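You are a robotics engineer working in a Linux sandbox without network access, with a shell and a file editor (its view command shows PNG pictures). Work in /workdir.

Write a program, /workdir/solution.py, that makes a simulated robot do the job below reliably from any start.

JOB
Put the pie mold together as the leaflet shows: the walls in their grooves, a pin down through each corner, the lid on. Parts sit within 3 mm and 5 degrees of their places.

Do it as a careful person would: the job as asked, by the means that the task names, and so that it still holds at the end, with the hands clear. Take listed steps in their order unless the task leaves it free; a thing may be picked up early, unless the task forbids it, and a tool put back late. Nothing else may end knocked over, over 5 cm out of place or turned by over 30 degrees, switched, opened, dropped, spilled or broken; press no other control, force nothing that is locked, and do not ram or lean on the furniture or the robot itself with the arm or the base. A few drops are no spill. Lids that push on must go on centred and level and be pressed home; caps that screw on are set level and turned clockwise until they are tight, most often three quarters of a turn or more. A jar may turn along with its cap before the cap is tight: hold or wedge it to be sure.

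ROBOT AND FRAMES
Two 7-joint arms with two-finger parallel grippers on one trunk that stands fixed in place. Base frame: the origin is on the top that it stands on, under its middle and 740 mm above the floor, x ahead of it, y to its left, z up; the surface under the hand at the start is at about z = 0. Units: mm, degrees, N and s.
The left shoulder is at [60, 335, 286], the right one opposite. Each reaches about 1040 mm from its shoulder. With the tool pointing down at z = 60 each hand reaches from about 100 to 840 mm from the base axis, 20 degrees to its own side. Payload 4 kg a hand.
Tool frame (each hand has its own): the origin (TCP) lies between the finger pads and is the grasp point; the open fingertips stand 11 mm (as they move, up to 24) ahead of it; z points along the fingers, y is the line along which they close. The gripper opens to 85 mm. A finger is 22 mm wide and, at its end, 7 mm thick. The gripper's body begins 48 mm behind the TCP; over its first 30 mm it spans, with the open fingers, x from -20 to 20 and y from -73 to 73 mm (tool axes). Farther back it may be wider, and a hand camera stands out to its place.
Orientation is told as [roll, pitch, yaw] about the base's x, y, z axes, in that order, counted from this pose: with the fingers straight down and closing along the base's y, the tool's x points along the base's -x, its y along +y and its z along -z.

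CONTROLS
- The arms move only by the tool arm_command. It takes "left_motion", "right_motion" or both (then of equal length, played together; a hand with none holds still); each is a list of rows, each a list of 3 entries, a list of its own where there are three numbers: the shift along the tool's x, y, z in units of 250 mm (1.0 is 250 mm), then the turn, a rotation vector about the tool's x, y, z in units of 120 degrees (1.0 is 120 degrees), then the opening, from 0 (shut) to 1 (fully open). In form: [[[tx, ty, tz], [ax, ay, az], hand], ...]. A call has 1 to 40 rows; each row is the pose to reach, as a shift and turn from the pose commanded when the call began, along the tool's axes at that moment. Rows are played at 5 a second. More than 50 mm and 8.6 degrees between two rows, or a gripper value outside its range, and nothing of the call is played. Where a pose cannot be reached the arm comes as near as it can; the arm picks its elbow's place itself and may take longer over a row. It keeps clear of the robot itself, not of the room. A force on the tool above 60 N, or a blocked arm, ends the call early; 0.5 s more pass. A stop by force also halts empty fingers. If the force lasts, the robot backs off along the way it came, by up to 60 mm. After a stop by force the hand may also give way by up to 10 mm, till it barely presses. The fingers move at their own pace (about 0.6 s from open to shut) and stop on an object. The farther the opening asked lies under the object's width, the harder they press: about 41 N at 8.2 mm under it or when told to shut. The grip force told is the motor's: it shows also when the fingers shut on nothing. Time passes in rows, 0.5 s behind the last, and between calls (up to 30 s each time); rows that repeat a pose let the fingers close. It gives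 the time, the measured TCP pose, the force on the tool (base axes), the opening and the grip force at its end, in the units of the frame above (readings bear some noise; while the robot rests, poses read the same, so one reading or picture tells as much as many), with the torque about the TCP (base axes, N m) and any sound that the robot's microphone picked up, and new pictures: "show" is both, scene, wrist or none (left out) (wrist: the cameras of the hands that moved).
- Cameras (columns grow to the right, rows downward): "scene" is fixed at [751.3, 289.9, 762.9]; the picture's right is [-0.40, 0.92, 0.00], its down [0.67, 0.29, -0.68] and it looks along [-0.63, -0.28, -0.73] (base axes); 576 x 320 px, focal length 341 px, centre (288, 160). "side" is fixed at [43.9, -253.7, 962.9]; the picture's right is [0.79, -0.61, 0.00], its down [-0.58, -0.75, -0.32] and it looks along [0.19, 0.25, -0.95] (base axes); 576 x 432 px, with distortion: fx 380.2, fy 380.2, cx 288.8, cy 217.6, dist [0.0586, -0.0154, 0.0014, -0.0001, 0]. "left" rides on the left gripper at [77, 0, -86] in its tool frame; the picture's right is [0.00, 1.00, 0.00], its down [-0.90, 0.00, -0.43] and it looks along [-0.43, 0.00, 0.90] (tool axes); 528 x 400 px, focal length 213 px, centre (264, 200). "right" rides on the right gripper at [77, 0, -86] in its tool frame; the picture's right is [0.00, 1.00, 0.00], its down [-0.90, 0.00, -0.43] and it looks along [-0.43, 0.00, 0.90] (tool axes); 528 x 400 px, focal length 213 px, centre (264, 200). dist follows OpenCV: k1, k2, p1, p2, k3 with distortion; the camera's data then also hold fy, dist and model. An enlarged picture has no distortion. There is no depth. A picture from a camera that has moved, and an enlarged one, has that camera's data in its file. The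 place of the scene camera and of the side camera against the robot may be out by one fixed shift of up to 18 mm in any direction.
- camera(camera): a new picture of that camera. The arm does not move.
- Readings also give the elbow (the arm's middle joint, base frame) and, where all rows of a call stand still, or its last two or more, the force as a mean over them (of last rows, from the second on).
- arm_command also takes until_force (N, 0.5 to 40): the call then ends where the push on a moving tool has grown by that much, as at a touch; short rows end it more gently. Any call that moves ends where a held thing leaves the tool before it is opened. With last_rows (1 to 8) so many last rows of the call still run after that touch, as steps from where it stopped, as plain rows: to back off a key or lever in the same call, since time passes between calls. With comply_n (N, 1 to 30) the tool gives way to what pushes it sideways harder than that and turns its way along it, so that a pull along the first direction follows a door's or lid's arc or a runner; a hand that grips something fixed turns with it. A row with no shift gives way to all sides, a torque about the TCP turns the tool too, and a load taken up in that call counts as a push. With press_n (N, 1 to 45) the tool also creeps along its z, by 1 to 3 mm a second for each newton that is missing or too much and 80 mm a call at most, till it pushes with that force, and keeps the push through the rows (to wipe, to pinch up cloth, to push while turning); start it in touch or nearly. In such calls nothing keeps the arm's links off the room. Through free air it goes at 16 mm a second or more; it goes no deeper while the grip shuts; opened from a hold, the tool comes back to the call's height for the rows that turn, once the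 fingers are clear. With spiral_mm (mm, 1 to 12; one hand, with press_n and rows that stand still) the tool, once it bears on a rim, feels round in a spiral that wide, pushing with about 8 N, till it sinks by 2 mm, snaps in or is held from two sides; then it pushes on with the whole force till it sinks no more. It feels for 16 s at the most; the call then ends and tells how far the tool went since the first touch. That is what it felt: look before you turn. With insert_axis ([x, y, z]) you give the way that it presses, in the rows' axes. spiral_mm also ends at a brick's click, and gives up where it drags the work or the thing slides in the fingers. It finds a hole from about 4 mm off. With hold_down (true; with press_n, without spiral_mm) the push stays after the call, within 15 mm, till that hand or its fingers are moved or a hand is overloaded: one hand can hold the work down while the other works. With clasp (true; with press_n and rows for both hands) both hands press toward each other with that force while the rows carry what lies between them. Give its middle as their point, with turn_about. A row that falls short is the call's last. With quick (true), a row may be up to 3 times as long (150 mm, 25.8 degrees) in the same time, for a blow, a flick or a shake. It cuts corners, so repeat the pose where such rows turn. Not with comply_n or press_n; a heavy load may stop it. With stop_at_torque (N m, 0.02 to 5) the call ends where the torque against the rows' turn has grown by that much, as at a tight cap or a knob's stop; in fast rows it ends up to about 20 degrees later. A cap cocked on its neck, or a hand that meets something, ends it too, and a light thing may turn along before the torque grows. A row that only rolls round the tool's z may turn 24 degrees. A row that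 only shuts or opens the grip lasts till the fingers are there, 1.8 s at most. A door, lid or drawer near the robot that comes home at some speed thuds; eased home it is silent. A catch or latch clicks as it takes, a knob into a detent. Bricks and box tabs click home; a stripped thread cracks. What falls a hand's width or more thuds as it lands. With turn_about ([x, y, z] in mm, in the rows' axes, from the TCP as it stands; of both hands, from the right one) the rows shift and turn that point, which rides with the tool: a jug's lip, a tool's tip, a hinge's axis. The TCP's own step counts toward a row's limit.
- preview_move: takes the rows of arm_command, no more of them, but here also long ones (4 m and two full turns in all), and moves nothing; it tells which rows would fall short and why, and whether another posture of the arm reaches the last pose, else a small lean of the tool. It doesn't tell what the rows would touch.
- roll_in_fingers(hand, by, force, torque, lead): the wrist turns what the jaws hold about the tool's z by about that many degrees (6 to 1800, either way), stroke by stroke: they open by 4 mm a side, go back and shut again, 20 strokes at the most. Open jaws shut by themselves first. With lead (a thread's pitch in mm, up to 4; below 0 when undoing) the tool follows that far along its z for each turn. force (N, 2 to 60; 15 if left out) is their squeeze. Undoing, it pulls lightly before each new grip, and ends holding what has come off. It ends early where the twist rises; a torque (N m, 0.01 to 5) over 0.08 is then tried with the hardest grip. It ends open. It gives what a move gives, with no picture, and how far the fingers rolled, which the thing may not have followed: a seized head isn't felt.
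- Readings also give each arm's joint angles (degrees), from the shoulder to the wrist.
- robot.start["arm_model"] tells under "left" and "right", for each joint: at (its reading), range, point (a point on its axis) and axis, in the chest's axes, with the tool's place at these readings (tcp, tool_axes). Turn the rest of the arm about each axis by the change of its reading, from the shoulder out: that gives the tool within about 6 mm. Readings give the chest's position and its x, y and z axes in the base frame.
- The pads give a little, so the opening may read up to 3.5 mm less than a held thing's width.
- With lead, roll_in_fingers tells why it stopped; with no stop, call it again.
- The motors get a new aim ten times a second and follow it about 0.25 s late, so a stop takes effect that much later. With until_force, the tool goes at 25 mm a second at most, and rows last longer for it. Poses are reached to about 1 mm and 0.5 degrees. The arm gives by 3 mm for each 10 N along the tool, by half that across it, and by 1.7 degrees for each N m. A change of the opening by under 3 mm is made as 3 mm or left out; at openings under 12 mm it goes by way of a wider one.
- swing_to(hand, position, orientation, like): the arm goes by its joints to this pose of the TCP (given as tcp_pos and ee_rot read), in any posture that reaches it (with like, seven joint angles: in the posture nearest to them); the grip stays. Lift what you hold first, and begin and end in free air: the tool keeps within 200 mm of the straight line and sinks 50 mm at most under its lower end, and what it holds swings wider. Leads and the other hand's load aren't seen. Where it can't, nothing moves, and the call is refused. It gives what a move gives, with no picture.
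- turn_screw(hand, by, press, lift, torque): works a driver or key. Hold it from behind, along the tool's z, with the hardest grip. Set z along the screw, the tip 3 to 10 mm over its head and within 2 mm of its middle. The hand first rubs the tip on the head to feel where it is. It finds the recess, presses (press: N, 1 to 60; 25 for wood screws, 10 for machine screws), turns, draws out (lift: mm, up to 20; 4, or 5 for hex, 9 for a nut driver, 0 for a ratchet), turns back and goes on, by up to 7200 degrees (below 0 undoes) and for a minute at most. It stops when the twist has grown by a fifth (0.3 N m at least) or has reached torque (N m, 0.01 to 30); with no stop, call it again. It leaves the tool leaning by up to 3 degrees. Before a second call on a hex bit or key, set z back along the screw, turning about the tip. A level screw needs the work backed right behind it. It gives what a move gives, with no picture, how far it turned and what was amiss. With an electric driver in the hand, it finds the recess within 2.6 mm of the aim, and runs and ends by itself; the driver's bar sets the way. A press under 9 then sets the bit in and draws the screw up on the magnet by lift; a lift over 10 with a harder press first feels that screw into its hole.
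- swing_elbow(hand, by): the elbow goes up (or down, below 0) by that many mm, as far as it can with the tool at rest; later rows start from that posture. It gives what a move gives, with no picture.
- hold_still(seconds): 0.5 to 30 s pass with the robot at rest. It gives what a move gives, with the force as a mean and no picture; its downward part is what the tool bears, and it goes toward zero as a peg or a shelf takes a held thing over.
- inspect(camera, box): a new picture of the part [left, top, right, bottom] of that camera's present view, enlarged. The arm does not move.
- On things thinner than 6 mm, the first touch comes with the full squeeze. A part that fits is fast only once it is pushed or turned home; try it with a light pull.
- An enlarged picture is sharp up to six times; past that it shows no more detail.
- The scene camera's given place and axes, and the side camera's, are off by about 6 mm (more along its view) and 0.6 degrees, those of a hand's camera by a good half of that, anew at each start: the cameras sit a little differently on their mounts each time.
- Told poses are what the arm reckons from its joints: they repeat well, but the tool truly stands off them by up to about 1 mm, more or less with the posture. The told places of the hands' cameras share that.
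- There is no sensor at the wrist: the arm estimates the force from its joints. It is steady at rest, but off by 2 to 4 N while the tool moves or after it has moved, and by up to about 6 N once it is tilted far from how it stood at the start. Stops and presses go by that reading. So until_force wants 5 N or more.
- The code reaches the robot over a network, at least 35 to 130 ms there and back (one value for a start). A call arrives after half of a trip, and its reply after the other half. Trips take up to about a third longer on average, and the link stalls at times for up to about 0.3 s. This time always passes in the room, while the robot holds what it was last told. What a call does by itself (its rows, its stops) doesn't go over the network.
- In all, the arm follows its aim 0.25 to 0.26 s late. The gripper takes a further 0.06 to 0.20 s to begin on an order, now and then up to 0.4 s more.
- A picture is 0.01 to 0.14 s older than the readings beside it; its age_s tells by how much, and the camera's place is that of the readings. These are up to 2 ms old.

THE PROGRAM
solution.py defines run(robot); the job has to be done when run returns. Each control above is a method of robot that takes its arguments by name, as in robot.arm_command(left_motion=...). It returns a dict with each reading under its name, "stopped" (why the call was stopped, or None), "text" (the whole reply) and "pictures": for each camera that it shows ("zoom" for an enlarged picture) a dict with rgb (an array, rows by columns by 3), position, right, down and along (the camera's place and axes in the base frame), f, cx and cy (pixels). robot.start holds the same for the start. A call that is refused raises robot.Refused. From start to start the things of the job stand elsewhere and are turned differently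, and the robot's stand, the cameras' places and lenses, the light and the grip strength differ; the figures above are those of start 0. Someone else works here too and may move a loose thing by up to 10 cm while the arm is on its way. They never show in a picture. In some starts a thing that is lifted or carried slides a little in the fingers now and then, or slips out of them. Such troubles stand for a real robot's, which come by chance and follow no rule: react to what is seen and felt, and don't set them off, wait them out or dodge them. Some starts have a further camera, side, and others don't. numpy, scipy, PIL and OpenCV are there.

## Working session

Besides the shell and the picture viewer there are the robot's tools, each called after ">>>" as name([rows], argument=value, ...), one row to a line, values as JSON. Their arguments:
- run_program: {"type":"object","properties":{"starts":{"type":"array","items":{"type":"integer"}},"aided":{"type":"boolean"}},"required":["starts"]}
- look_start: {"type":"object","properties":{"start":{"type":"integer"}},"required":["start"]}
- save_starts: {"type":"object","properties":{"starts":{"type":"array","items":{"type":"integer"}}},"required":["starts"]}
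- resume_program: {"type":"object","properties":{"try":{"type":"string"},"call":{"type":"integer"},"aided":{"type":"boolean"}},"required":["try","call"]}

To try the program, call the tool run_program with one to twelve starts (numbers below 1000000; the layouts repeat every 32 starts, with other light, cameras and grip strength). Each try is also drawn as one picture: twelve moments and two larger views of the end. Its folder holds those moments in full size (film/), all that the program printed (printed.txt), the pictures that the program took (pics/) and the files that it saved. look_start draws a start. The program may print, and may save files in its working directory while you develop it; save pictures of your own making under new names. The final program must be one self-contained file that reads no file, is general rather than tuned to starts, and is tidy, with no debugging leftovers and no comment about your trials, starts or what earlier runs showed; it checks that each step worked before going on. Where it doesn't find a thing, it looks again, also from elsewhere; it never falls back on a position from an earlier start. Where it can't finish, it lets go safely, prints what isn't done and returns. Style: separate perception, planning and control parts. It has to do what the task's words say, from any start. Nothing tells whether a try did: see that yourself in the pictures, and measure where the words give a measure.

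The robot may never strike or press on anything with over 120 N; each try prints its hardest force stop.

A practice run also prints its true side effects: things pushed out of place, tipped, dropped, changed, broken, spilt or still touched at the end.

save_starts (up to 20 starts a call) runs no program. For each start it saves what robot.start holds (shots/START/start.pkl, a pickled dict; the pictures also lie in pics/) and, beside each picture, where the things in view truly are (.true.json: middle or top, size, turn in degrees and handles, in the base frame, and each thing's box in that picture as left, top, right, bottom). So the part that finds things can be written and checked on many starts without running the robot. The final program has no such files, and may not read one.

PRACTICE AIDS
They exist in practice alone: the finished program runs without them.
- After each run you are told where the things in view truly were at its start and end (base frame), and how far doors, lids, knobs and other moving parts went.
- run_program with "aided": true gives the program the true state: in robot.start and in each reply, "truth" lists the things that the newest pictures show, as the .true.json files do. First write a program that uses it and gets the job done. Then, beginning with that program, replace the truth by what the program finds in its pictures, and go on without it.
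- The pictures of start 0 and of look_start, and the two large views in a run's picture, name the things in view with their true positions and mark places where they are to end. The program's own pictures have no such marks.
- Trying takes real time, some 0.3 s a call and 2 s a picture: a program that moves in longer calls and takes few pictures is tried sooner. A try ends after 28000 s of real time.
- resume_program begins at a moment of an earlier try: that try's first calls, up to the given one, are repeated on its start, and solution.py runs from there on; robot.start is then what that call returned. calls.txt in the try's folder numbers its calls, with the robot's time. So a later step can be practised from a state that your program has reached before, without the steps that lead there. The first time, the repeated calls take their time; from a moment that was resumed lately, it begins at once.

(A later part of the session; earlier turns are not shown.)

```bash
cd /workdir && cat src/30_vision.py src/40_search.py
```

```text
# ======================================================================================
# Perception: pictures, and fitting the shapes to their edges
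# ======================================================================================

DIRECTIONS = 12


def direction_bin(vectors, slack=0.0):
    return np.round(np.arctan2(vectors[..., 1], vectors[..., 0]) * (DIRECTIONS / np.pi) + slack).astype(int) % DIRECTIONS


class Mount:
    """How a hand's camera truly sits against the place that is told for it."""

    def __init__(self):
        self.error = np.eye(4)


class Shot:
    """One place of a camera; all the pictures taken from there share it."""

    def __init__(self, told, mount, hand=()):
        self.told, self.mount, self.hand = told, mount, list(hand)
        self.slack = np.eye(4)

    @property
    def pose(self):
        return self.told @ self.mount.error @ self.slack


class View:
    """One picture with its edges."""

    def __init__(self, picture, shot):
        self.rgb, self.shot = picture["rgb"], shot
        self.focal, self.middle = picture["f"], np.array([picture["cx"], picture["cy"]]) - 0.5
        self.size = np.array(self.rgb.shape[1::-1])
        shade = cv2.GaussianBlur(np.log(self.rgb.astype(np.float32) + 14), (0, 0), 0.8)
        dx, dy = cv2.Scharr(shade, -1, 1, 0) / 32, cv2.Scharr(shade, -1, 0, 1) / 32
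        # Edge energy with its direction as a doubled angle, so that the sign of the contrast drops out.
        energy = np.dstack([(dx * dx - dy * dy).mean(2), (2 * dx * dy).mean(2)])
        self.energy = cv2.GaussianBlur(energy, (0, 0), 0.5)
        self.grain = float(np.clip(np.percentile(np.linalg.norm(self.energy[::3, ::3], axis=2), 40) ** 0.5, 0.004, 0.016))

    def edgels(self):
        """The pixels on edges, and the directions of these edges."""
        strength = np.sqrt(np.linalg.norm(self.energy, axis=2))
        angle = np.arctan2(self.energy[..., 1], self.energy[..., 0]) / 2
        normals = np.dstack([np.cos(angle), np.sin(angle)])
        pixels = np.dstack(np.meshgrid(*map(np.arange, self.size))).astype(np.float32)
        beside = np.maximum(*(cv2.remap(strength, pixels + side * normals, None, cv2.INTER_LINEAR) for side in (-1, 1)))
        ridge = (strength >= 0.97 * beside) & (strength > np.clip(6 * self.grain, 0.04, 0.06)) & self.contains(pixels)
        return pixels[ridge], normals[ridge][:, ::-1] * [-1, 1]

    def chamfer(self):
        """For each direction and pixel: how far away the nearest such edge is, in quarters of a pixel."""
        pixels, tangents = self.edgels
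        maps = np.ones((DIRECTIONS, *self.size[::-1]), np.uint8)
        for slack in (-0.4, 0.4):
            maps[direction_bin(tangents, slack), pixels[:, 1].astype(int), pixels[:, 0].astype(int)] = 0
        return np.array([np.minimum(4 * cv2.distanceTransform(layer, cv2.DIST_L2, 3), 255) for layer in maps], np.uint8)

    def brass(self):
        """The pixels that are far yellower than the wood."""
        shade = np.log(cv2.GaussianBlur(self.rgb.astype(np.float32), (0, 0), 0.8) + 14)
        yellow = (shade[..., 0] + shade[..., 1]) / 2 - shade[..., 2]
        mask = (yellow > max(np.percentile(yellow, 65), 0.25) + 0.33) & (shade[..., 0] - shade[..., 1] < 0.6 * yellow)
        return cv2.morphologyEx(mask.astype(np.uint8), cv2.MORPH_CLOSE, np.ones((3, 3))) > 0

    @staticmethod
    def told_pose(picture):
        axes = np.stack([picture["right"], picture["down"], picture["along"]], 1)
        return pose(picture["position"], Rotation.from_matrix(axes).as_matrix())

    @property
    def eye(self):
        return self.shot.pose[:3, 3]

    def project(self, points):
        """Pixels and depths of points in the base frame."""
        local = apply(inverse(self.shot.pose), points)
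        depth = np.maximum(local[..., 2], 1e-3)
        return self.middle + self.focal * local[..., :2] / depth[..., None], depth

    def contains(self, pixels, margin=2):
        return ((pixels > margin) & (pixels < self.size - 1 - margin)).all(-1)

    def rays(self, pixels):
        local = np.concatenate([(np.asarray(pixels) - self.middle) / self.focal, np.ones(np.shape(pixels)[:-1] + (1,))], -1)
        return local @ self.shot.pose[:3, :3].T

    def on_level(self, pixels, height):
        rays = self.rays(pixels)
        return self.eye + rays * ((height - self.eye[2]) / np.minimum(rays[..., 2:], -1e-3))

    def sees(self, points, others=()):
        """Which of the points are in the picture, and not behind the hand or the other bodies."""
        eye = self.eye
        pixels, depth = self.project(points)
        keep = self.contains(pixels) & (depth > 20)
        for other in [*others, *self.shot.hand]:
            if keep.any():
                lifted = points[keep] + 0.6 * unit(eye - points[keep])
                keep[keep] = ~other.hides(lifted, eye)
        return keep

    def may_see(self, body):
        pixel, depth = self.project(body.centre)
        return depth > 1 and self.contains(pixel, -1.5 * self.focal * body.shape.radius / depth)

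    def outline(self, body, others=()):
        """The body's edges that show here: points, pixels, their normals, depths and weights."""
        points, along, contour = body.shape.outline(apply(inverse(body.pose), self.eye))
        points, along = apply(body.pose, points), along @ body.pose[:3, :3].T
        keep = self.sees(points, [other for other in others if other is not body])
        points, along = points[keep], along[keep]
        pixels, depth = self.project(points)
        tangent = unit(self.project(points + 0.5 * along)[0] - pixels)
        return points, pixels, tangent[:, ::-1] * [-1, 1], depth, np.where(contour[keep], 1.0, 0.5)

    def edge_offsets(self, pixels, normals, spread):
        """For each pixel: where along its normal an edge lies, within about spread, and how surely."""
        steps = np.arange(-np.ceil(2.5 * spread.max()) - 1, np.ceil(2.5 * spread.max()) + 1.1, 0.67)
        line = (pixels[:, None] + steps[:, None] * normals[:, None]).astype(np.float32)
        tangent = (normals[:, None, ::-1] * [-1.5, 1.5]).astype(np.float32)
        energy = sum(cv2.remap(self.energy, line + side * tangent, None, cv2.INTER_LINEAR) for side in (-1, 0, 1)) / 3
        doubled = np.stack([normals[:, 0] ** 2 - normals[:, 1] ** 2, 2 * normals[:, 0] * normals[:, 1]], 1)
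        aligned = (energy * doubled[:, None]).sum(2)
        strength = np.sqrt(np.maximum(3 * aligned - 2 * np.linalg.norm(energy, axis=2), 0))
        before, here, after = strength[:, :-2], strength[:, 1:-1], strength[:, 2:]
        peak = (here > before) & (here >= after)
        offsets = steps[1:-1] + 0.335 * (before - after) / np.minimum(before - 2 * here + after, -1e-9) * peak
        weights = peak * here ** 3 / (here ** 3 + (2.5 * self.grain) ** 3) * np.exp(-0.5 * (offsets / spread[:, None]) ** 2)
        best = weights.argmax(1)
        rows = np.arange(len(best))
        share = weights ** 2
        return (share * offsets).sum(1) / (share.sum(1) + 1e-12), weights[rows, best]


class Body:
    """A shape at a pose."""

    def __init__(self, shape, place):
        self.shape, self.pose, self.match = shape, place, 0.0

    @property
    def centre(self):
        return apply(self.pose, self.shape.centre)

    def hides(self, points, eye):
        centre, rays = self.centre - eye, points - eye
        share = np.clip(rays @ centre / (rays * rays).sum(1), 0, 1)
        hidden = np.linalg.norm(share[:, None] * rays - centre, axis=1) < self.shape.radius
        if hidden.any():
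            back = inverse(self.pose)
            hidden[hidden] = self.shape.hides(apply(back, points[hidden]), apply(back, eye))
        return hidden

    @property
    def cloud(self):
        return apply(self.pose, self.shape.cloud)

    @property
    def corners(self):
        return apply(self.pose, list(itertools.product(*self.shape.bounds.T)))

    @property
    def lean(self):
        return angle_between(self.pose[:3, 2], Z)

    def clearance(self, points, enough=30.0):
        """How near the points come to the body (below 0 inside), up to enough."""
        points = apply(inverse(self.pose), points)
        points = points[((points > self.shape.bounds[0] - enough) & (points < self.shape.bounds[1] + enough)).all(1)]
        return min(self.shape.distance(points).min(), enough) if len(points) else enough


class Belief:
    """Where a body is thought to be, and by how much (mm, degrees) that may be off along a frame's axes."""

    def __init__(self, anchor, spreads, frame=None):
        frame = pose(anchor[:3, 3]) if frame is None else frame
        self.anchor, self.pivot = anchor, frame[:3, 3]
        self.scatter = np.kron(np.eye(2), frame[:3, :3]) * np.asarray(spreads, float)

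    def stiffness(self, point):
        """The inverse covariance of twists about the point."""
        root = np.linalg.inv(carry_over(self.pivot, point) @ self.scatter)
        return root.T @ root


def edge_evidence(view, body, others, reach):
    """Normal equations for a twist of the body, from the edges within about reach (mm) of its outline."""
    points, pixels, normals, depth, weights = view.outline(body, others)
    if len(points) < 4:
        return np.zeros((6, 6)), np.zeros(6)
    scale = view.focal / depth
    spread = np.maximum(reach * scale, 0.9)
    offsets, sure = view.edge_offsets(pixels, normals, spread)
    slope = -(normals * (pixels - view.middle)).sum(1, keepdims=True) / view.focal
    push = scale[:, None] * np.hstack([normals, slope]) @ view.shot.pose[:3, :3].T
    jacobian = np.hstack([push, np.cross(points - body.pose[:3, 3], push) * np.pi / 180])
    trust = weights * sure / (0.5 ** 2 + (0.35 * scale) ** 2 + (0.5 * spread) ** 2) / 4
    return (jacobian.T * trust) @ jacobian, jacobian.T @ (trust * offsets)


def adjust(beliefs, views, reaches, others=(), cameras=False):
    """Moves the bodies (the keys of beliefs) until their outlines lie on the pictures' edges.

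    With cameras, the cameras' mounts and, a little, each shot are moved too.
    """
    bodies = list(beliefs)
    shots = list(dict.fromkeys(view.shot for view in views)) if cameras else []
    mounts = list(dict.fromkeys(shot.mount for shot in shots))
    slot = {item: slice(6 * i, 6 * i + 6) for i, item in enumerate([*bodies, *shots, *mounts])}
    scene = list(dict.fromkeys([*bodies, *others]))
    for reach in reaches:
        matrix, vector = np.zeros((6 * len(slot),) * 2), np.zeros(6 * len(slot))
        for view, body in itertools.product(views, bodies):
            if view.may_see(body):
                stiffness, pull = edge_evidence(view, body, scene, reach)
                camera = -carry_over(view.eye, body.pose[:3, 3]) @ np.kron(np.eye(2), view.shot.pose[:3, :3])
                links = [(slot[body], np.eye(6))] + [(slot[item], camera) for item in (view.shot, view.shot.mount) if item in slot]
                for rows, left in links:
                    vector[rows] += left.T @ pull
                    for columns, right in links:
                        matrix[rows, columns] += left.T @ stiffness @ right
        held = [(body, body.pose, belief) for body, belief in beliefs.items()]
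        held += [(shot, shot.slack, Belief(np.eye(4), np.repeat((0.5, 0.1), 3))) for shot in shots]
        held += [(mount, mount.error, Belief(np.eye(4), (2.5, 2.5, 4.5, 0.4, 0.4, 0.4))) for mount in mounts]
        for item, now, belief in held:
            stiffness = belief.stiffness(now[:3, 3])
            matrix[slot[item], slot[item]] += stiffness
            vector[slot[item]] += stiffness @ twist_between(now, belief.anchor)
        step = np.linalg.solve(matrix + 0.05 / (0.5 + reach) * np.eye(len(vector)), vector)
        for body in bodies:
            body.pose = twisted(body.pose, step[slot[body]])
        for shot in shots:
            shot.slack = twisted(shot.slack, step[slot[shot]])
        for mount in mounts:
            mount.error = twisted(mount.error, step[slot[mount]])
# ======================================================================================
# Perception: searching the table for the parts
# ======================================================================================

def resting(shape, axes, floor):
    """The pose with these axes that has the shape's middle over the origin and its lowest point on floor."""
    middle = axes @ shape.centre
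    return pose([-middle[0], -middle[1], floor - (shape.skeleton @ axes[2]).min()], axes)


def stances(shape):
    """The ways in which a part may stand or lie."""
    if shape is LEAFLET:
        return [pose(3 * Z, turn(X, -30))]
    if shape is BASE:
        return [np.eye(4)]
    leans = {LID: (0,), LONG_WALL: (0, 95, -90), SHORT_WALL: (0, 95, -80)}[shape]
    return [resting(shape, turn(X, lean), floor) for lean in leans for floor in (0, BOARD_TOP)]


def level_edges(shape, stance, count=64):
    """An even choice of the level edges that show from above."""
    eyes = [apply(inverse(stance), [x, y, 450.0]) for x in (-150, 150) for y in (-150, 150)]
    points, along, _ = (np.concatenate(column) for column in zip(*map(shape.outline, eyes)))
    points, along = apply(stance, points), along @ stance[:3, :3].T
    level = np.flatnonzero((np.abs(along[:, 2]) < 0.3) & (points[:, 2] < 100))
    picked = level[np.linspace(0, len(level) - 1, count).astype(int)]
    return points[picked], along[picked]


def unexplained_edges(view, bodies):
    """The view's edge pixels, and their directions, that belong to none of the bodies."""
    taken = np.zeros(view.size[::-1], np.uint8)
    for body in filter(view.may_see, bodies):
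        _, pixels, normals, depth, _ = view.outline(body, bodies)
        reach = normals[:, ::-1] * [-0.6, 0.6] * (body.shape.spacing * view.focal / depth)[:, None]
        cv2.polylines(taken, np.stack([pixels - reach, pixels + reach], 1).round().astype(np.int32), False, 1, 3)
    pixels, tangents = view.edgels
    keep = taken[pixels[:, 1].astype(int), pixels[:, 0].astype(int)] == 0
    return pixels[keep], tangents[keep]


class Relief:
    """Where the views agree that a level edge runs, cell by cell over a piece of the table."""

    CELL, STOREY = 3.0, 6.0

    def __init__(self, views, region, known):
        self.low, self.known = np.asarray(region[0], float), known
        self.size = np.ceil((region[1] - self.low) / self.CELL).astype(int)
        self.shots = {}
        for view in views:
            self.shots.setdefault(view.shot, {})[view] = unexplained_edges(view, known)
        self.levels = {}

    def level(self, storey):
        if storey not in self.levels:
            height = storey * self.STOREY
            coarse = np.maximum(self.size // 6, 2)
            spots = np.dstack(np.meshgrid(*((np.arange(n) + 0.5) / n for n in coarse))) * self.size * self.CELL + self.low
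            spots = np.insert(spots.reshape(-1, 2), 2, height, axis=1)
            large = [body for body in self.known if body.shape.bounds[1, 2] > 150]
            votes, voters = np.zeros((DIRECTIONS, *self.size[::-1]), np.float32), np.float32(1)
            for edges in self.shots.values():
                seen = np.any([view.sees(spots, large) for view in edges], 0).reshape(coarse[::-1])
                if seen.any():
                    seen = cv2.resize(seen.astype(np.float32), tuple(self.size))
                    votes += self._laid_out(edges, height) * seen
                    voters = voters + seen
            self.levels[storey] = votes / voters
        return self.levels[storey]

    def _laid_out(self, edges, height):
        """The edges of one shot on a level, less what their clutter would match by chance."""
        layers = np.zeros((DIRECTIONS, *self.size[::-1]), np.float32)
        for view, (pixels, tangents) in edges.items():
            points = view.on_level(pixels, height)[:, :2]
            along = view.on_level(pixels + tangents, height)[:, :2] - points
            cells = np.round((points - self.low) / self.CELL).astype(int)
            inside = ((cells >= 0) & (cells < self.size)).all(1)
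            for slack in (-0.3, 0.3):
                layers[direction_bin(along[inside], slack), cells[inside, 1], cells[inside, 0]] = 1
        for layer in layers:
            layer[:] = np.minimum(2.2 * cv2.GaussianBlur(layer, (0, 0), 1.0), 1)
            layer -= 0.7 * cv2.blur(layer, (13, 13))
        return layers

    def clutter(self, points):
        """The strongest edge on the table under any of the points."""
        cells = np.round((points[:, :2] - self.low) / self.CELL).astype(int)
        if (cells < 0).any() or (cells >= self.size).any():
            return 1.0
        return self.level(1)[:, cells[:, 1], cells[:, 0]].max()

    def candidates(self, shape, stance, count):
        """The bodies, in a stance shifted and turned on the table, that fit the edges best."""
        points, along = level_edges(shape, stance)
        pad = int(np.abs(points[:, :2]).max() * 1.5 / self.CELL) + 1
        storeys = np.round(points[:, 2] / self.STOREY).astype(int)
        padded = {s: np.pad(self.level(s), ((0, 0), (pad, pad), (pad, pad))) for s in set(storeys)}
        yaws = np.arange(0, 180 if shape in (BASE, LID) else 360, np.clip(400 / shape.radius, 2, 7.5))
        fits = np.zeros((len(yaws), *self.size[::-1]), np.float32)
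        for fit, yaw in zip(fits, yaws):
            axes = turn(Z, yaw)
            cells = np.round((points @ axes.T)[:, :2] / self.CELL).astype(int) + pad
            for storey, direction, (x, y) in zip(storeys, direction_bin(along @ axes.T), cells):
                fit += padded[storey][direction, y:y + self.size[1], x:x + self.size[0]]
        found = []
        for _ in range(count):
            index, y, x = np.unravel_index(fits.argmax(), fits.shape)
            found.append(Body(shape, pose([*(self.low + self.CELL * np.array([x, y])), 0], turn(Z, yaws[index])) @ stance))
            near = int(0.4 * shape.radius / self.CELL)
            fits[(index + np.arange(-4, 5)) % len(yaws), max(y - near, 0):y + near, max(x - near, 0):x + near] = 0
        return found


def edge_match(views, bodies, tolerance, others=(), pivot=np.zeros(3), twists=np.zeros((1, 6)), count=80):
    """How well the bodies' outlines lie on edges, after each of the twists about the pivot."""
    axes = Rotation.from_rotvec(twists[:, 3:], degrees=True).as_matrix()
    found, total = np.zeros(len(twists)), len(bodies[0].shape.edges) / 8
    for view, body in itertools.product(views, bodies):
        points, _, normals, depth, weights = view.outline(body, others)
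        if len(points) < 8:
            continue
        share = max(1.0, len(points) / count)
        picked = np.arange(0, len(points) - 0.5, share).astype(int)
        back = inverse(view.shot.pose)
        local = (points[picked] - pivot) @ (back[:3, :3] @ axes).transpose(0, 2, 1) + apply(back, pivot + twists[:, :3])[:, None]
        pixels = np.clip(np.round(view.middle + view.focal * local[..., :2] / local[..., 2:]), 0, view.size - 1).astype(int)
        away = view.chamfer[direction_bin(normals[picked, ::-1] * [1, -1]), pixels[..., 1], pixels[..., 0]] / 4
        spread = np.maximum(tolerance * view.focal / depth[picked], 1.0)
        found += share * (1 / (1 + (away / spread) ** 2)) @ weights[picked]
        total += share * weights[picked].sum()
    return found / total


def shake_into_place(bodies, views, belief, tolerances, others=(), samples=200):
    """A random search that moves the bodies together and narrows down on the best match. Gives that match."""
    random = np.random.default_rng(0)
    cover, gone, pivot = belief.scatter @ belief.scatter.T, np.zeros(6), belief.pivot
    stiffness = belief.stiffness(pivot)
    for tolerance in tolerances:
        twists = random.multivariate_normal(np.zeros(6), cover, samples)
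        twists[0] = 0
        match = edge_match(views, bodies, tolerance, others, pivot + gone[:3], twists)
        stray = (((gone + twists) @ stiffness) * (gone + twists)).sum(1)
        best = twists[np.argsort(0.002 * stray - match)[:samples // 10]]
        step = np.average(best, 0, weights=1 / (1 + np.arange(len(best))))
        for body in bodies:
            body.pose = twisted_about(body.pose, step, pivot + gone[:3])
        cover, gone = 0.3 * cover + 0.7 * np.cov(best.T) + 0.3 * np.outer(step, step), gone + step
    return match.max()


def calibrate(bodies, views, others):
    """Finds how the hands' cameras sit, and the bodies' places with it, from views of known bodies."""
    for shot in dict.fromkeys(view.shot for view in views):
        own = [view for view in views if view.shot is shot]
        copies = [Body(body.shape, body.pose) for body in bodies]
        if edge_match(own, copies, 10, others)[0] > 0.3:
            shake_into_place(copies, own, Belief(bodies[0].pose, (3, 3, 3, 0.15, 0.15, 0.35)), (4, 3, 2, 2, 1.5, 1), others, 300)
            seen_from = bodies[0].pose @ inverse(copies[0].pose) @ shot.pose
            shot.slack = inverse(shot.told @ shot.mount.error) @ seen_from
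    adjust({body: rough_belief(body, 3) for body in bodies}, views, (1.2,) * 3 + (1.0,) * 5, others, cameras=True)


def best_views(views, body, count, others=()):
    """The views that show the body largest, one from each shot."""
    def worth(view):
        points = apply(body.pose, body.shape.skeleton[::max(1, len(body.shape.skeleton) // 20)])
        return view.sees(points, others).mean() ** 2 * view.focal / np.linalg.norm(view.eye - body.centre)

    ranked = sorted(((worth(view), i) for i, view in enumerate(views) if view.may_see(body)), reverse=True)
    chosen = {}
    for value, index in ranked:
        if value > 0.15 * ranked[0][0]:
            chosen.setdefault(views[index].shot, views[index])
    return list(chosen.values())[:count]


def overlap(first, second):
    """Whether two bodies claim the same room."""
    if np.linalg.norm(first.centre - second.centre) > first.shape.radius + second.shape.radius:
        return False
    inside = np.abs(apply(inverse(second.pose) @ first.pose, first.shape.skeleton) - second.shape.centre)
    return (inside < (second.shape.bounds[1] - second.shape.bounds[0]) / 2 + 2).all(1).mean() > 0.3


def plausible(body, known):
    """Whether the body rests on or near the table without cutting through it or the known bodies."""
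    cloud = body.cloud
    cuts = [(other.shape.distance(apply(inverse(other.pose), cloud)) < min(-1.2, 2 - other.shape.spacing / 2)).mean()
            for other in known if other is not body and other.clearance(cloud) < 0]
    return -5 < cloud[:, 2].min() < 75 and sum(cuts) < 0.03 and not any(
        other.shape is LEAFLET and other.clearance(cloud) < 1 for other in known)


def flipped(body):
    """The poses in which a wall fills the same room the other way round."""
    return [Body(body.shape, twisted_about(body.pose, np.concatenate([np.zeros(3), 180 * axis]), body.centre)) for axis in body.pose[:3, :3].T]


def rough_belief(body, wide=1.0):
    """How far a thing on the table may truly be from a rough pose."""
    across, spin = 3 * wide, 200 / body.shape.radius * wide
    if body.shape is BASE:
        return Belief(level(body.pose), (across, across, 0.7, 0.1, 0.1, spin))
    if body.shape is PIN:
        lean = 1.5 if body.lean < 30 else 6.0
        return Belief(body.pose, (across, across, across, lean, lean, 6), pose(apply(body.pose, PIN_HEAD_MIDDLE * Z)))
    lean = {LEAFLET: 0.7, LID: 2.5}.get(body.shape, 6.0) * wide
    return Belief(body.pose, (across, across, across, lean, lean, spin), pose(body.centre))


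def polish(body, views, others, belief=None, finest=1.0):
    """Fits a roughly placed body to the views and notes how well it matches."""
    belief = belief or rough_belief(body)
    views = best_views(views, body, 6, others) if len(views) > 4 else views
    shake_into_place([body], views, belief, np.geomspace(3.5, 1.3 * finest, 7), others)
    adjust({body: belief}, views, finest * np.array([1.5, 1.2, 1, 1, 1]), others)
    body.match = edge_match(views, [body], 1.2 * finest, others)[0]
    return body


def right_way_round(body, views, others, finest=1.0):
    """The best fit of a wall among the ways round that it may be."""
    rivals = [polish(rival, views, others, finest=finest) for rival in flipped(body)] if body.shape in WALLS else []
    return max([body, *rivals], key=lambda rival: rival.match)


def search(shape, views, region, known, count=1, hints=()):
    """Up to count bodies of this shape in the region, the likeliest first, leaving out the known ones."""
    if shape is PIN:
        return search_pins(views, region, known)[:count]
    relief = Relief(views, region, known)
    guesses = [body for stance in stances(shape) for body in relief.candidates(shape, stance, 12 if shape is LEAFLET else 2 + 2 * count)]
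    guesses += [Body(shape, hint.pose) for hint in hints if hint.shape is shape]
    guesses = [body for body in guesses if not any(overlap(body, other) for other in known)]
    for body in guesses:
        body.match = shake_into_place([body], best_views(views, body, 4, known), rough_belief(body), (3, 2), known, 120)
    guesses = [polish(body, views, known) for body in sorted(guesses, key=lambda body: -body.match)[:1 + 4 * count]]
    guesses = [body for body in guesses if shape is LEAFLET or plausible(body, known)]
    found = []
    while guesses and len(found) < count:
        found.append(right_way_round(max(guesses, key=lambda body: body.match), views, known))
        guesses = [body for body in guesses if not overlap(body, found[-1])]
    return found


def brass_heads(views, region, known):
    """The middles of the pins' heads that at least two shots agree on, with their votes."""
    screens = [body for body in known if body.shape.bounds[1, 2] > 150]
    points = []
    for view in views:
        _, _, stats, middles = cv2.connectedComponentsWithStats(view.brass.astype(np.uint8))
        for area, middle in zip(stats[1:, cv2.CC_STAT_AREA], middles[1:]):
            line = np.array([view.on_level(middle, height) for height in range(4, 120, 2)])
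            size = area * (view.project(line[0])[1] / view.focal) ** 2
            if 50 < size < 1200 and view.sees(line[:1], screens)[0]:
                points.append(line)
    points = np.concatenate(points or [np.zeros((0, 3))])
    points = points[((points[:, :2] > region[0]) & (points[:, :2] < region[1])).all(1)]
    votes, voters = {}, {}
    for view in views:
        pixels, depth = view.project(points)
        seen = view.sees(points, screens)
        x, y = np.clip(pixels.round(), 0, view.size - 1).astype(int).T
        inside = cv2.distanceTransform(view.brass.astype(np.uint8), cv2.DIST_L2, 3)[y, x] * depth / view.focal
        votes[view.shot] = np.maximum(votes.get(view.shot, 0), seen * np.sqrt(np.minimum(inside / 6, 1)))
        voters[view.shot] = np.maximum(voters.get(view.shot, 0), seen)
    support = sum(votes.values()) / (sum(voters.values()) + 1.0) * (sum(vote > 0 for vote in votes.values()) >= 2)
    heads = []
    while len(points) and support.max() > 0.35:
        best = support.argmax()
        near = np.linalg.norm(points - points[best], axis=1) < 28
        heads.append((points[near & (support > 0.9 * support[best])].mean(0), support[best]))
        support[near] = 0
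    return heads


def search_pins(views, region, known):
    """All pins in the region, standing or lying, the likeliest first, leaving out the known ones."""
    pins = []
    for head, support in brass_heads(views, region, known):
        stands = [np.eye(3)] if head[2] > 40 else [turn(Z, yaw) @ turn(Y, 85) for yaw in range(0, 360, 10)]
        guesses = [Body(PIN, pose(head - PIN_HEAD_MIDDLE * axes[:, 2], axes)) for axes in stands]
        if not any(other.shape is PIN and other.clearance(head[None]) < 3 for other in known):
            near = best_views(views, guesses[0], 6, known)
            pin = max(guesses, key=lambda guess: edge_match(near, [guess], 2.5, known)[0])
            polish(pin, views, [*known, Body(SOCKET, pin.pose)] if pin.lean < 30 else known, rough_belief(pin, 0.4))
            pin.match = support
            pins.append(pin)
    return pins
```

```bash
cd /workdir && cat src/45_table.py src/50_arm.py src/55_plan.py
```

```text
# ======================================================================================
# Perception: what is known of the things on the table
# ======================================================================================

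TABLE_REGION = np.array([(20.0, -500), (880, 600)])
LEAST_MATCH = {LEAFLET: 0.4, BASE: 0.3, LID: 0.35, LONG_WALL: 0.36, SHORT_WALL: 0.38, PIN: 0.5}


class Table:
    """The mold's base, the parts that are in their places on it, the loose parts, and the obstacles."""

    def __init__(self, arm_roots):
        self.fixtures = [Body(ARM_FOOT, pose(root)) for root in arm_roots] + [Body(TRUNK, np.eye(4))]
        self.leaflet, self.base, self.calibrated = None, None, False
        self.sockets, self.loose, self.placed = [], [], {}

    @property
    def mold(self):
        return [self.base, *self.placed.values()] if self.base else []

    def bodies(self, *left_out):
        stand = [self.leaflet, Body(EASEL, level(self.leaflet.pose))] if self.leaflet else []
        return [body for body in (*self.fixtures, *stand, *self.sockets, *self.mold, *self.loose) if body not in left_out]

    def obstacles(self, *left_out):
        """The bodies, and a screen behind the leaflet, where the table ends and furniture may stand."""
        return self.bodies(*left_out) + ([Body(BACKDROP, level(self.leaflet.pose))] if self.leaflet else [])

    def goal(self, place, spin=0.0):
        return self.base.pose @ place.pose @ pose(axes=turn(Z, spin))

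    def open_places(self, shape):
        return [place for place in PLACES if place.shape is shape and place not in self.placed]

    def missing(self, shape):
        return len(self.open_places(shape)) - sum(part.shape is shape for part in self.loose)

    def misfit(self, place):
        """How far a placed part is from its place: (mm, degrees)."""
        part = self.placed[place]
        goal = Body(part.shape, min((self.goal(place, spin) for spin in place.turns), key=lambda goal: gap(goal, part.pose)[1]))
        return np.linalg.norm(part.centre - goal.centre), part.lean if part.shape is PIN else gap(goal.pose, part.pose)[1]

    def find(self, shape, views, count=1, region=TABLE_REGION, hints=()):
        found = search(shape, views, region, self.bodies(), count, hints)
        log("  find", [descr(body) for body in found])  # DEV
        return [body for body in found if body.match > LEAST_MATCH[shape]]

    def locate_mold(self, views, others=(), spread=1.0, finest=1.0):
        """Fits the base with all that is on it. Gives how well they match."""
        others = [*self.bodies(), *others]
        shake_into_place(self.mold, views, rough_belief(self.base, spread), np.geomspace(3.5 * spread, 1.2 * finest, 7), others)
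        adjust({self.base: rough_belief(self.base, spread)}, views, finest * np.array([1.2, 1, 1, 1]), others)
        beliefs = {}
        for place, part in self.placed.items():
            part.pose = min((self.goal(place, spin) for spin in place.turns), key=lambda goal: gap(goal, part.pose)[1])
            beliefs[part] = Belief(part.pose, (0.7, 0.7, 0.4, 0.7, 0.4, 0.4), part.pose)
        if beliefs:
            adjust(beliefs, views, finest * np.array([1.5, 1.2, 1, 1, 1]), others)
        return edge_match(views, self.mold, 1.2 * finest, others)[0]

    def check_placed(self, place, views):
        """Whether the views show the part in its place; if not, it no longer counts as placed."""
        part = self.placed[place]
        polish(part, views, self.bodies(), Belief(part.pose, (1.5, 1.5, 2, 2, 2, 1), pose(part.centre)))
        away, turned = self.misfit(place)
        log("  check", descr(part), "off %.1f %.1f" % (away, turned))  # DEV
        if part.match < 0.75 * LEAST_MATCH[SHORT_WALL] or away > 2.8 or turned > 4.5:
            del self.placed[place]
        return place in self.placed

    def take_stock(self, views):
        """Finds everything anew in views of the whole table."""
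        hints, self.loose = [*self.loose, *self.mold], []
        if not self.leaflet:
            self.leaflet, = self.find(LEAFLET, views) or [None]
        if not self.base or self.locate_mold(views) < LEAST_MATCH[BASE]:
            before, placed, self.base = self.base, self.placed, None
            self.base, = self.find(BASE, views, hints=hints) or [before]
            if not self.base:
                return
            if before:
                self.base.pose = min((self.base.pose @ pose(axes=turn(Z, spin)) for spin in (0, 180)), key=lambda option: gap(option, before.pose)[1])
                for part in placed.values():
                    part.pose = self.base.pose @ inverse(before.pose) @ part.pose
        for place in list(self.placed):
            self.check_placed(place, views)
        for shape in (LID, PIN, LONG_WALL, SHORT_WALL):
            if self.missing(shape):
                self.loose += self.find(shape, views, self.missing(shape), hints=hints)
            if shape is PIN and not self.calibrated:
                calibrate([self.base, *self.loose], views, self.bodies())
                self.sockets = [Body(SOCKET, pin.pose) for pin in self.loose if pin.shape is PIN and pin.lean < 30]
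                self.calibrated = True

    def refresh(self, part, views, finest=0.7):
        """Fits a loose part to close views. Tells whether it is still there."""
        others = self.bodies(part)
        if part.shape is PIN:
            found = search_pins(views, part.centre[:2] + [[-45], [45]], others)
            best = min(found, key=lambda pin: np.linalg.norm(pin.centre - part.centre), default=Body(PIN, part.pose))
        else:
            best = right_way_round(polish(Body(part.shape, part.pose), views, others, finest=finest), views, others, finest)
        log("  refresh", descr(best))  # DEV
        snap("refresh", views, [best], others)  # DEV
        if best.match > LEAST_MATCH[part.shape]:
            part.pose, part.match = best.pose, best.match
        return best.match > LEAST_MATCH[part.shape]
# ======================================================================================
# Planning: the arms' kinematics
# ======================================================================================

class Chain:
    """One arm's joints."""

    def __init__(self, model, chest):
        self.at, self.limits = np.array(model["at"]), np.array(model["range"])
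        self.points = apply(chest, model["point"])
        self.axes = unit(np.array(model["axis"]) @ chest[:3, :3].T)
        self.tool = chest @ pose(model["tcp"], Rotation.from_matrix(np.array(model["tool_axes"]).T).as_matrix())
        self.root = self.points[0] * [1, 1, 0]

    def forward(self, joints):
        """For rows of joint angles: the tool's place and axes, and each joint's point and axis."""
        axes, shift = np.tile(np.eye(3), (len(joints), 1, 1)), np.zeros((len(joints), 3))
        points, directions = [], []
        for point, axis, angle in zip(self.points, self.axes, np.radians(joints - self.at).T):
            points.append(axes @ point + shift)
            directions.append(axes @ axis)
            cross = cross_matrix(axis)
            axes = axes @ (np.eye(3) + np.sin(angle)[:, None, None] * cross + (1 - np.cos(angle))[:, None, None] * (cross @ cross))
            shift = points[-1] - axes @ point
        return axes @ self.tool[:3, 3] + shift, axes @ self.tool[:3, :3], np.stack(points, 1), np.stack(directions, 1)

    def solve(self, targets, joints, rounds=25):
        """Joint angles that reach each target from a first guess each, and whether they do."""
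        targets, joints = np.asarray(targets), np.array(joints, float)
        for _ in range(rounds):
            place, axes, points, directions = self.forward(joints)
            spin = Rotation.from_matrix(targets[:, :3, :3] @ axes.transpose(0, 2, 1)).as_rotvec()
            error = np.hstack([(targets[:, :3, 3] - place) / 300, spin])
            jacobian = np.concatenate([np.cross(directions, place[:, None] - points) / 300, directions], 2)
            square = jacobian.transpose(0, 2, 1) @ jacobian + 0.002 * np.eye(6)
            step = np.degrees(jacobian @ np.linalg.solve(square, error[..., None]))[..., 0]
            joints += step / np.maximum(1, np.abs(step).max(1, keepdims=True) / 30)
        return joints, np.abs(error).max(1) < 0.003

    def strain(self, joints):
        """How awkward postures are; infinite outside the joints' ranges."""
        margin = np.minimum(joints - self.limits[:, 0], self.limits[:, 1] - joints)
        cost = (np.maximum(0, 1 - margin / [30, 20, 30, 12, 30, 15, 50]) ** 2).sum(-1) * 3
        cost += (joints[..., 0] / 150) ** 2 + (joints[..., 2] / 90) ** 2 + (joints[..., 4] / 120) ** 2
        cost += np.maximum(0, 1 - np.abs(joints[..., 5]) / 25) + np.maximum(0, 1 - joints[..., 3] / 40)
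        return np.where(margin.min(-1) > 2, cost, np.inf)

    def postures(self, targets, swivels=(0,)):
        """For each target the easiest posture, with the elbow swung out by one of swivels, and its strain."""
        targets = np.asarray(targets)
        wrists = targets[:, :3, 3] - WRIST_BACK * targets[:, :3, 2] - self.root
        bearing = np.degrees(np.arctan2(wrists[:, 1], wrists[:, 0])) * self.axes[0, 2]
        seeds = np.array([[[b - 0.8 * swivel, 25, swivel, 90, 0, 65, 0] for swivel in swivels] for b in bearing]).reshape(-1, 7)
        targets = np.repeat(targets, len(swivels), 0)
        axes = self.forward(seeds)[1]
        roll = np.einsum("ni,nij->nj", targets[:, :3, 0], axes)
        seeds[:, 6] = np.degrees(np.arctan2(roll[:, 1], roll[:, 0])) * np.sign(self.axes[6] @ self.tool[:3, 2])
        joints, reached = self.solve(targets, seeds)
        joints = (joints + 180) % 360 - 180
        strain = np.where(reached, self.strain(joints), np.inf).reshape(-1, len(swivels))
        return joints.reshape(-1, len(swivels), 7)[np.arange(len(strain)), strain.argmin(1)], strain.min(1)

    def poses(self, joints):
        return [pose(place, axes) for place, axes in zip(*self.forward(np.atleast_2d(joints))[:2])]
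# ======================================================================================
# Planning: grasps, viewpoints and routes
# ======================================================================================

CRUISE = 108.0


def tool_down(position=(0, 0, 0), yaw=0.0, pitch=0.0):
    return pose(position, turn(Z, yaw) @ turn(Y, pitch) @ TOOL_DOWN)


def straight(start, goal, step=45.0, spin_step=8.0):
    """Poses from start (left out) to goal, close enough together for rows."""
    twist = twist_between(start, goal)
    count = int(max(1, np.ceil(np.linalg.norm(twist[:3]) / step), np.ceil(np.linalg.norm(twist[3:]) / spin_step)))
    return [twisted(start, twist * (i + 1) / count) for i in range(count)]


class Room:
    """The things that a hand and its load have to keep clear of."""

    def __init__(self, bodies):
        self.points = np.vstack([body.cloud for body in bodies])

    def clearance(self, tools, opening, load=None):
        """The least clearance over the tool's poses; load is a body in the tool's frame."""
        riders = [Body(hand_shape(round(opening)), np.eye(4))] + ([load] if load else [])
        return min(Body(rider.shape, tool @ rider.pose).clearance(self.points) for tool in tools for rider in riders)


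def lowest(tool, opening, load=None):
    """The height of the lowest point of a hand and its load."""
    riders = [Body(hand_shape(round(opening)), np.eye(4))] + ([load] if load else [])
    return min(apply(tool @ rider.pose, rider.shape.skeleton)[:, 2].min() for rider in riders)


def crowding(clearance):
    """What it costs to come this near to something."""
    return np.inf if clearance < 1.5 else 40 / clearance ** 1.3


class Grasp:
    """Where the tool stands in a part's frame, how wide the part is there, and how far the fingers open."""

    def __init__(self, pads, approach, closing, depth, width, opening, cost=0.0):
        """pads is the point between the pads, depth how far the fingertips reach past it."""
        axes = np.stack([np.cross(closing, approach), closing, approach], 1)
        self.tool = pose(pads + (depth - fingertip(width)) * approach, axes)
        self.width, self.opening, self.cost = width, opening, cost


def top_grasps(shape, offsets, pitches):
    """Grasps of a wall by its upper edge."""
    return [Grasp(np.array([offset, 0, WALL_HEIGHT - 11]), turn(Y, pitch) @ -Z, side * Y, 11, WALL_THICKNESS, opening,
                  abs(offset) / 25 + abs(pitch) / 20 + (34 - opening) / 30)
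            for offset in offsets for pitch in pitches for side in (1, -1) for opening in (34, 22)]


def flat_grasps(wall):
    """Grasps of a lying wall by two opposite edges that leave its upper edge free for the other hand."""
    approach = -np.sign(wall.pose[2, 1]) * Y
    if wall.shape is SHORT_WALL:
        return [Grasp(height * Z, approach, side * X, 7, 2 * SHORT_WALL.half_plate, FULL_OPENING, abs(height - 26) / 20)
                for height in (26, 18) for side in (1, -1)]
    return [Grasp(np.array([offset, 0, WALL_HEIGHT / 2]), approach, side * Z, 7, WALL_HEIGHT, 79, abs(offset) / 25)
            for offset in (-42, -30, 30, 42) for side in (1, -1)]


def grasps(part):
    """The ways to take a part so that it can go straight to its place."""
    if part.shape is LONG_WALL:
        return top_grasps(LONG_WALL, (0, -25, 25), (0, -20, 20))
    if part.shape is SHORT_WALL:
        return top_grasps(SHORT_WALL, (0,), (0, -12, 12, -24, 24))
    if part.shape is LID:
        return [Grasp((LID_HEIGHT - 8) * Z, -Z, turn(Z, yaw) @ Y, 10, KNOB_WIDTH, 50, 0.3 * (yaw % 90 != 0)) for yaw in range(0, 360, 45)]
    if part.lean < 30:
        return [Grasp((PIN_LENGTH - 7) * Z, -Z, turn(Z, yaw) @ Y, 7, PIN_HEAD_WIDTH, 38) for yaw in range(0, 360, 30)]
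    across = unit(np.cross(part.pose[2, :3], Z))
    return [Grasp(PIN_HEAD_MIDDLE * Z, turn(across, -pitch) @ -Z, side * across, 3, PIN_HEAD_WIDTH, 34, abs(pitch - 50) / 20)
            for pitch in (40, 50, 60) for side in (1, -1)]


def reaching_costs(arm, tools):
    """The strain of taking each pose and one above it, and the postures for the poses."""
    joints, strain = arm.chain.postures([*tools, *(shifted(tool, 90 * Z) for tool in tools)])
    return strain.reshape(2, -1).max(0), joints[:len(tools)]


def picking_cost(tool, grasp, room):
    way = [backed_off(tool, distance) for distance in (0, 20, 45, 90)]
    return grasp.cost + crowding(min(room.clearance(way, grasp.opening), room.clearance(way[:1], grasp.width) + 1))


def placing_cost(tool, grasp, room):
    return crowding(room.clearance([tool, shifted(tool, 25 * Z), shifted(tool, 90 * Z)], grasp.width + 16))


def cheapest(options, dear_cost):
    """The least of options (cost, ...) once dear_cost, which is never below 0, is added; None if all are barred."""
    best, least = None, np.inf
    for cost, *option in sorted(options, key=lambda option: option[0]):
        if cost >= least:
            break
        total = cost + dear_cost(*option)
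        if total < least:
            best, least = option, total
    return None if best is None else (least, *best)


def plan_transfer(part, goals, arms, room):
    """(cost, arm, grasp, goal) for taking the part to one of the goals, or None."""
    ways, options = grasps(part), []
    picks = [picking_cost(part.pose @ grasp.tool, grasp, room) for grasp in ways]
    pairs = [(i, goal) for i in range(len(ways)) if np.isfinite(picks[i]) for goal in goals]
    for arm in arms if pairs else ():
        at_pick, pick_joints = reaching_costs(arm, [part.pose @ grasp.tool for grasp in ways])
        at_goal, goal_joints = reaching_costs(arm, [goal @ ways[i].tool for i, goal in pairs])
        for (i, goal), strain, joints in zip(pairs, at_goal, goal_joints):
            effort = np.abs(joints - pick_joints[i]).max() / 200 + 0.7 * arm.parked
            options.append((picks[i] + at_pick[i] + strain + effort, arm, ways[i], goal))
    return cheapest(options, lambda arm, grasp, goal: placing_cost(goal @ grasp.tool, grasp, room))


def plan_delivery(arm, goals, room):
    """The goal that the arm best brings its load to, or None."""
    tools = [goal @ inverse(arm.load.pose) for goal in goals]
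    strains, joints = reaching_costs(arm, tools)
    options = [(strain + np.abs(posture - arm.joints).max() / 200, goal, tool)
               for strain, posture, goal, tool in zip(strains, joints, goals, tools)]
    best = cheapest(options, lambda goal, tool: placing_cost(tool, arm.grasp, room))


def plan_handover(wall, goals, arms, room):
    """(cost, giver, its grasp, the wall's pose as the hands meet, taker, its grasp) for a lying wall, or None."""
    options = []
    for (giver, taker), hold in itertools.product(itertools.permutations(arms), flat_grasps(wall)):
        tool = wall.pose @ hold.tool
        cost = reaching_costs(giver, [tool])[0][0] + picking_cost(tool, hold, room) + 0.3 * giver.parked
        if not np.isfinite(cost):
            continue
        offset = 0 if wall.shape is SHORT_WALL else hold.tool[0, 3] - 52 * np.sign(hold.tool[0, 3])
        takes = [grasp for grasp in top_grasps(wall.shape, (offset,), (0,)) if grasp.opening > 30]
        meetings = []
        for x, bearing in itertools.product((270, 340), (-25, 0, 25)):
            away = turn(Z, bearing) @ (-giver.side * Y)
            up, facing = unit(away + Z), unit(away - Z) * hold.tool[1, 2]
            meetings.append(pose((x, 0, 190), np.stack([np.cross(facing, up), facing, up], 1)))
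        giving = reaching_costs(giver, [meeting @ hold.tool for meeting in meetings])[0]
        for take in takes:
            hands = Room([Body(hand_shape(round(FULL_OPENING)), hold.tool)]).clearance([take.tool], take.opening)
            onward = min(reaching_costs(taker, [goal @ take.tool for goal in goals])[0].min(), 5.0)
            taking = reaching_costs(taker, [backed_off(meeting @ take.tool, 40) for meeting in meetings])[0]
            options += [(cost + take.cost + crowding(hands) + onward + strain, giver, hold, meeting, taker, take)
                        for strain, meeting in zip(giving + taking, meetings)]

    def crowded(giver, hold, meeting, taker, take):
        return crowding(room.clearance([backed_off(meeting @ grasp.tool, back) for grasp in (hold, take) for back in (0, 90)], 60) - 10)

    return cheapest(options, crowded)


def plan_viewpoint(arm, eyes, points, room):
    """A tool pose that has the camera at one of the eyes (the earlier the better), seeing the points; or None."""
    turns = [tool_down(yaw=yaw, pitch=pitch) for yaw in range(0, 360, 30) for pitch in (-15, 0, 15)]
    tools = [shifted(tool, eye - (tool @ arm.camera)[:3, 3]) for eye in eyes for tool in turns]
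    joints, strains = arm.chain.postures(tools)
    options = []
    for index, (tool, posture, strain) in enumerate(zip(tools, joints, strains)):
        pixels = arm.pixels(tool, points)[0] / arm.frame
        seen = ((pixels > 0.02) & (pixels < [0.98, 0.57])).all(1).mean()
        effort = 0 if arm.parked else np.abs(posture - arm.joints).max() / 100
        options.append((strain + effort + 8 * (1 - seen) + 0.6 * (index // len(turns)), tool))
    best = cheapest(options, lambda tool: crowding(room.clearance([tool], FULL_OPENING) - 15))


def lean_and_yaw(tool):
    """A tool's orientation as the shortest lean from straight down (a rotation vector) and a yaw."""
    lean = unit(np.cross(-Z, tool[:3, 2])) * angle_between(-Z, tool[:3, 2])
    upright = Rotation.from_rotvec(-lean, degrees=True).as_matrix() @ tool[:3, :3] @ TOOL_DOWN
    return lean, heading(upright[:, 0])


def cruise(start, goal, stops, extra_turn, floor, opening, load):
    """A path over the stops (x, y) with everything above floor: up, across while turning, and down."""
    (lean_a, yaw_a), (lean_b, yaw_b) = lean_and_yaw(start), lean_and_yaw(goal)
    spin = (yaw_b - yaw_a + 180) % 360 - 180
    spin -= extra_turn * 360 * np.sign(spin)
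    corners = np.array([start[:2, 3], *stops, goal[:2, 3]])
    covered = np.concatenate([[0], np.cumsum(np.linalg.norm(np.diff(corners, axis=0), axis=1) + 1e-6)])
    count = int(max(covered[-1] / 40, abs(start[2, 3] - goal[2, 3]) / 40, (abs(spin) + np.linalg.norm(lean_b - lean_a)) / 7.5)) + 1
    path = [start]
    for share in np.linspace(0, 1, count + 1):
        axes = Rotation.from_rotvec(lean_a + share * (lean_b - lean_a), degrees=True).as_matrix() @ turn(Z, yaw_a + share * spin) @ TOOL_DOWN
        place = [np.interp(share * covered[-1], covered, column) for column in corners.T]
        tool = pose([*place, start[2, 3] + share * (goal[2, 3] - start[2, 3])], axes)
        tool = shifted(tool, max(0, floor - lowest(tool, opening, load)) * Z)
        path += straight(path[-1], tool) if sum(gap(path[-1], tool)) > 0.5 else []
    return path[1:] + straight(path[-1], goal)


def plan_routes(arm, goal, room):
    """Paths from where the arm is to the goal that are clear and keep its joints easy, the best first."""
    middle = (arm.aim[:2, 3] + goal[:2, 3]) / 2
    detours = [[], [middle + 90 * unit(middle - arm.chain.root[:2])], [(290, 0)], [(360, 120 * arm.side)]]
    for limit, floor, stops, extra_turn in itertools.product((5, 15), (CRUISE, 190, 290), detours, (0, 1)):
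        path = cruise(arm.aim, goal, stops, extra_turn, floor, arm.opening, arm.load)
        joints, strains = arm.chain.postures([arm.aim, *path])
        smooth = np.abs(np.diff(np.vstack([arm.joints, joints])[:, 6])).max() < 100
        if smooth and strains[1:].max() < max(limit, strains[0], strains[-1]) + 0.5 and np.isfinite(strains[1:]).all():
            high = [tool for tool in path if lowest(tool, arm.opening, arm.load) > CRUISE - 1]
            needed = min(15, *(room.clearance([tool], arm.opening, arm.load) - 1 for tool in high[:1] + high[-1:])) if high else 0
            if not high or room.clearance(high, arm.opening, arm.load) >= needed:
                yield path
```

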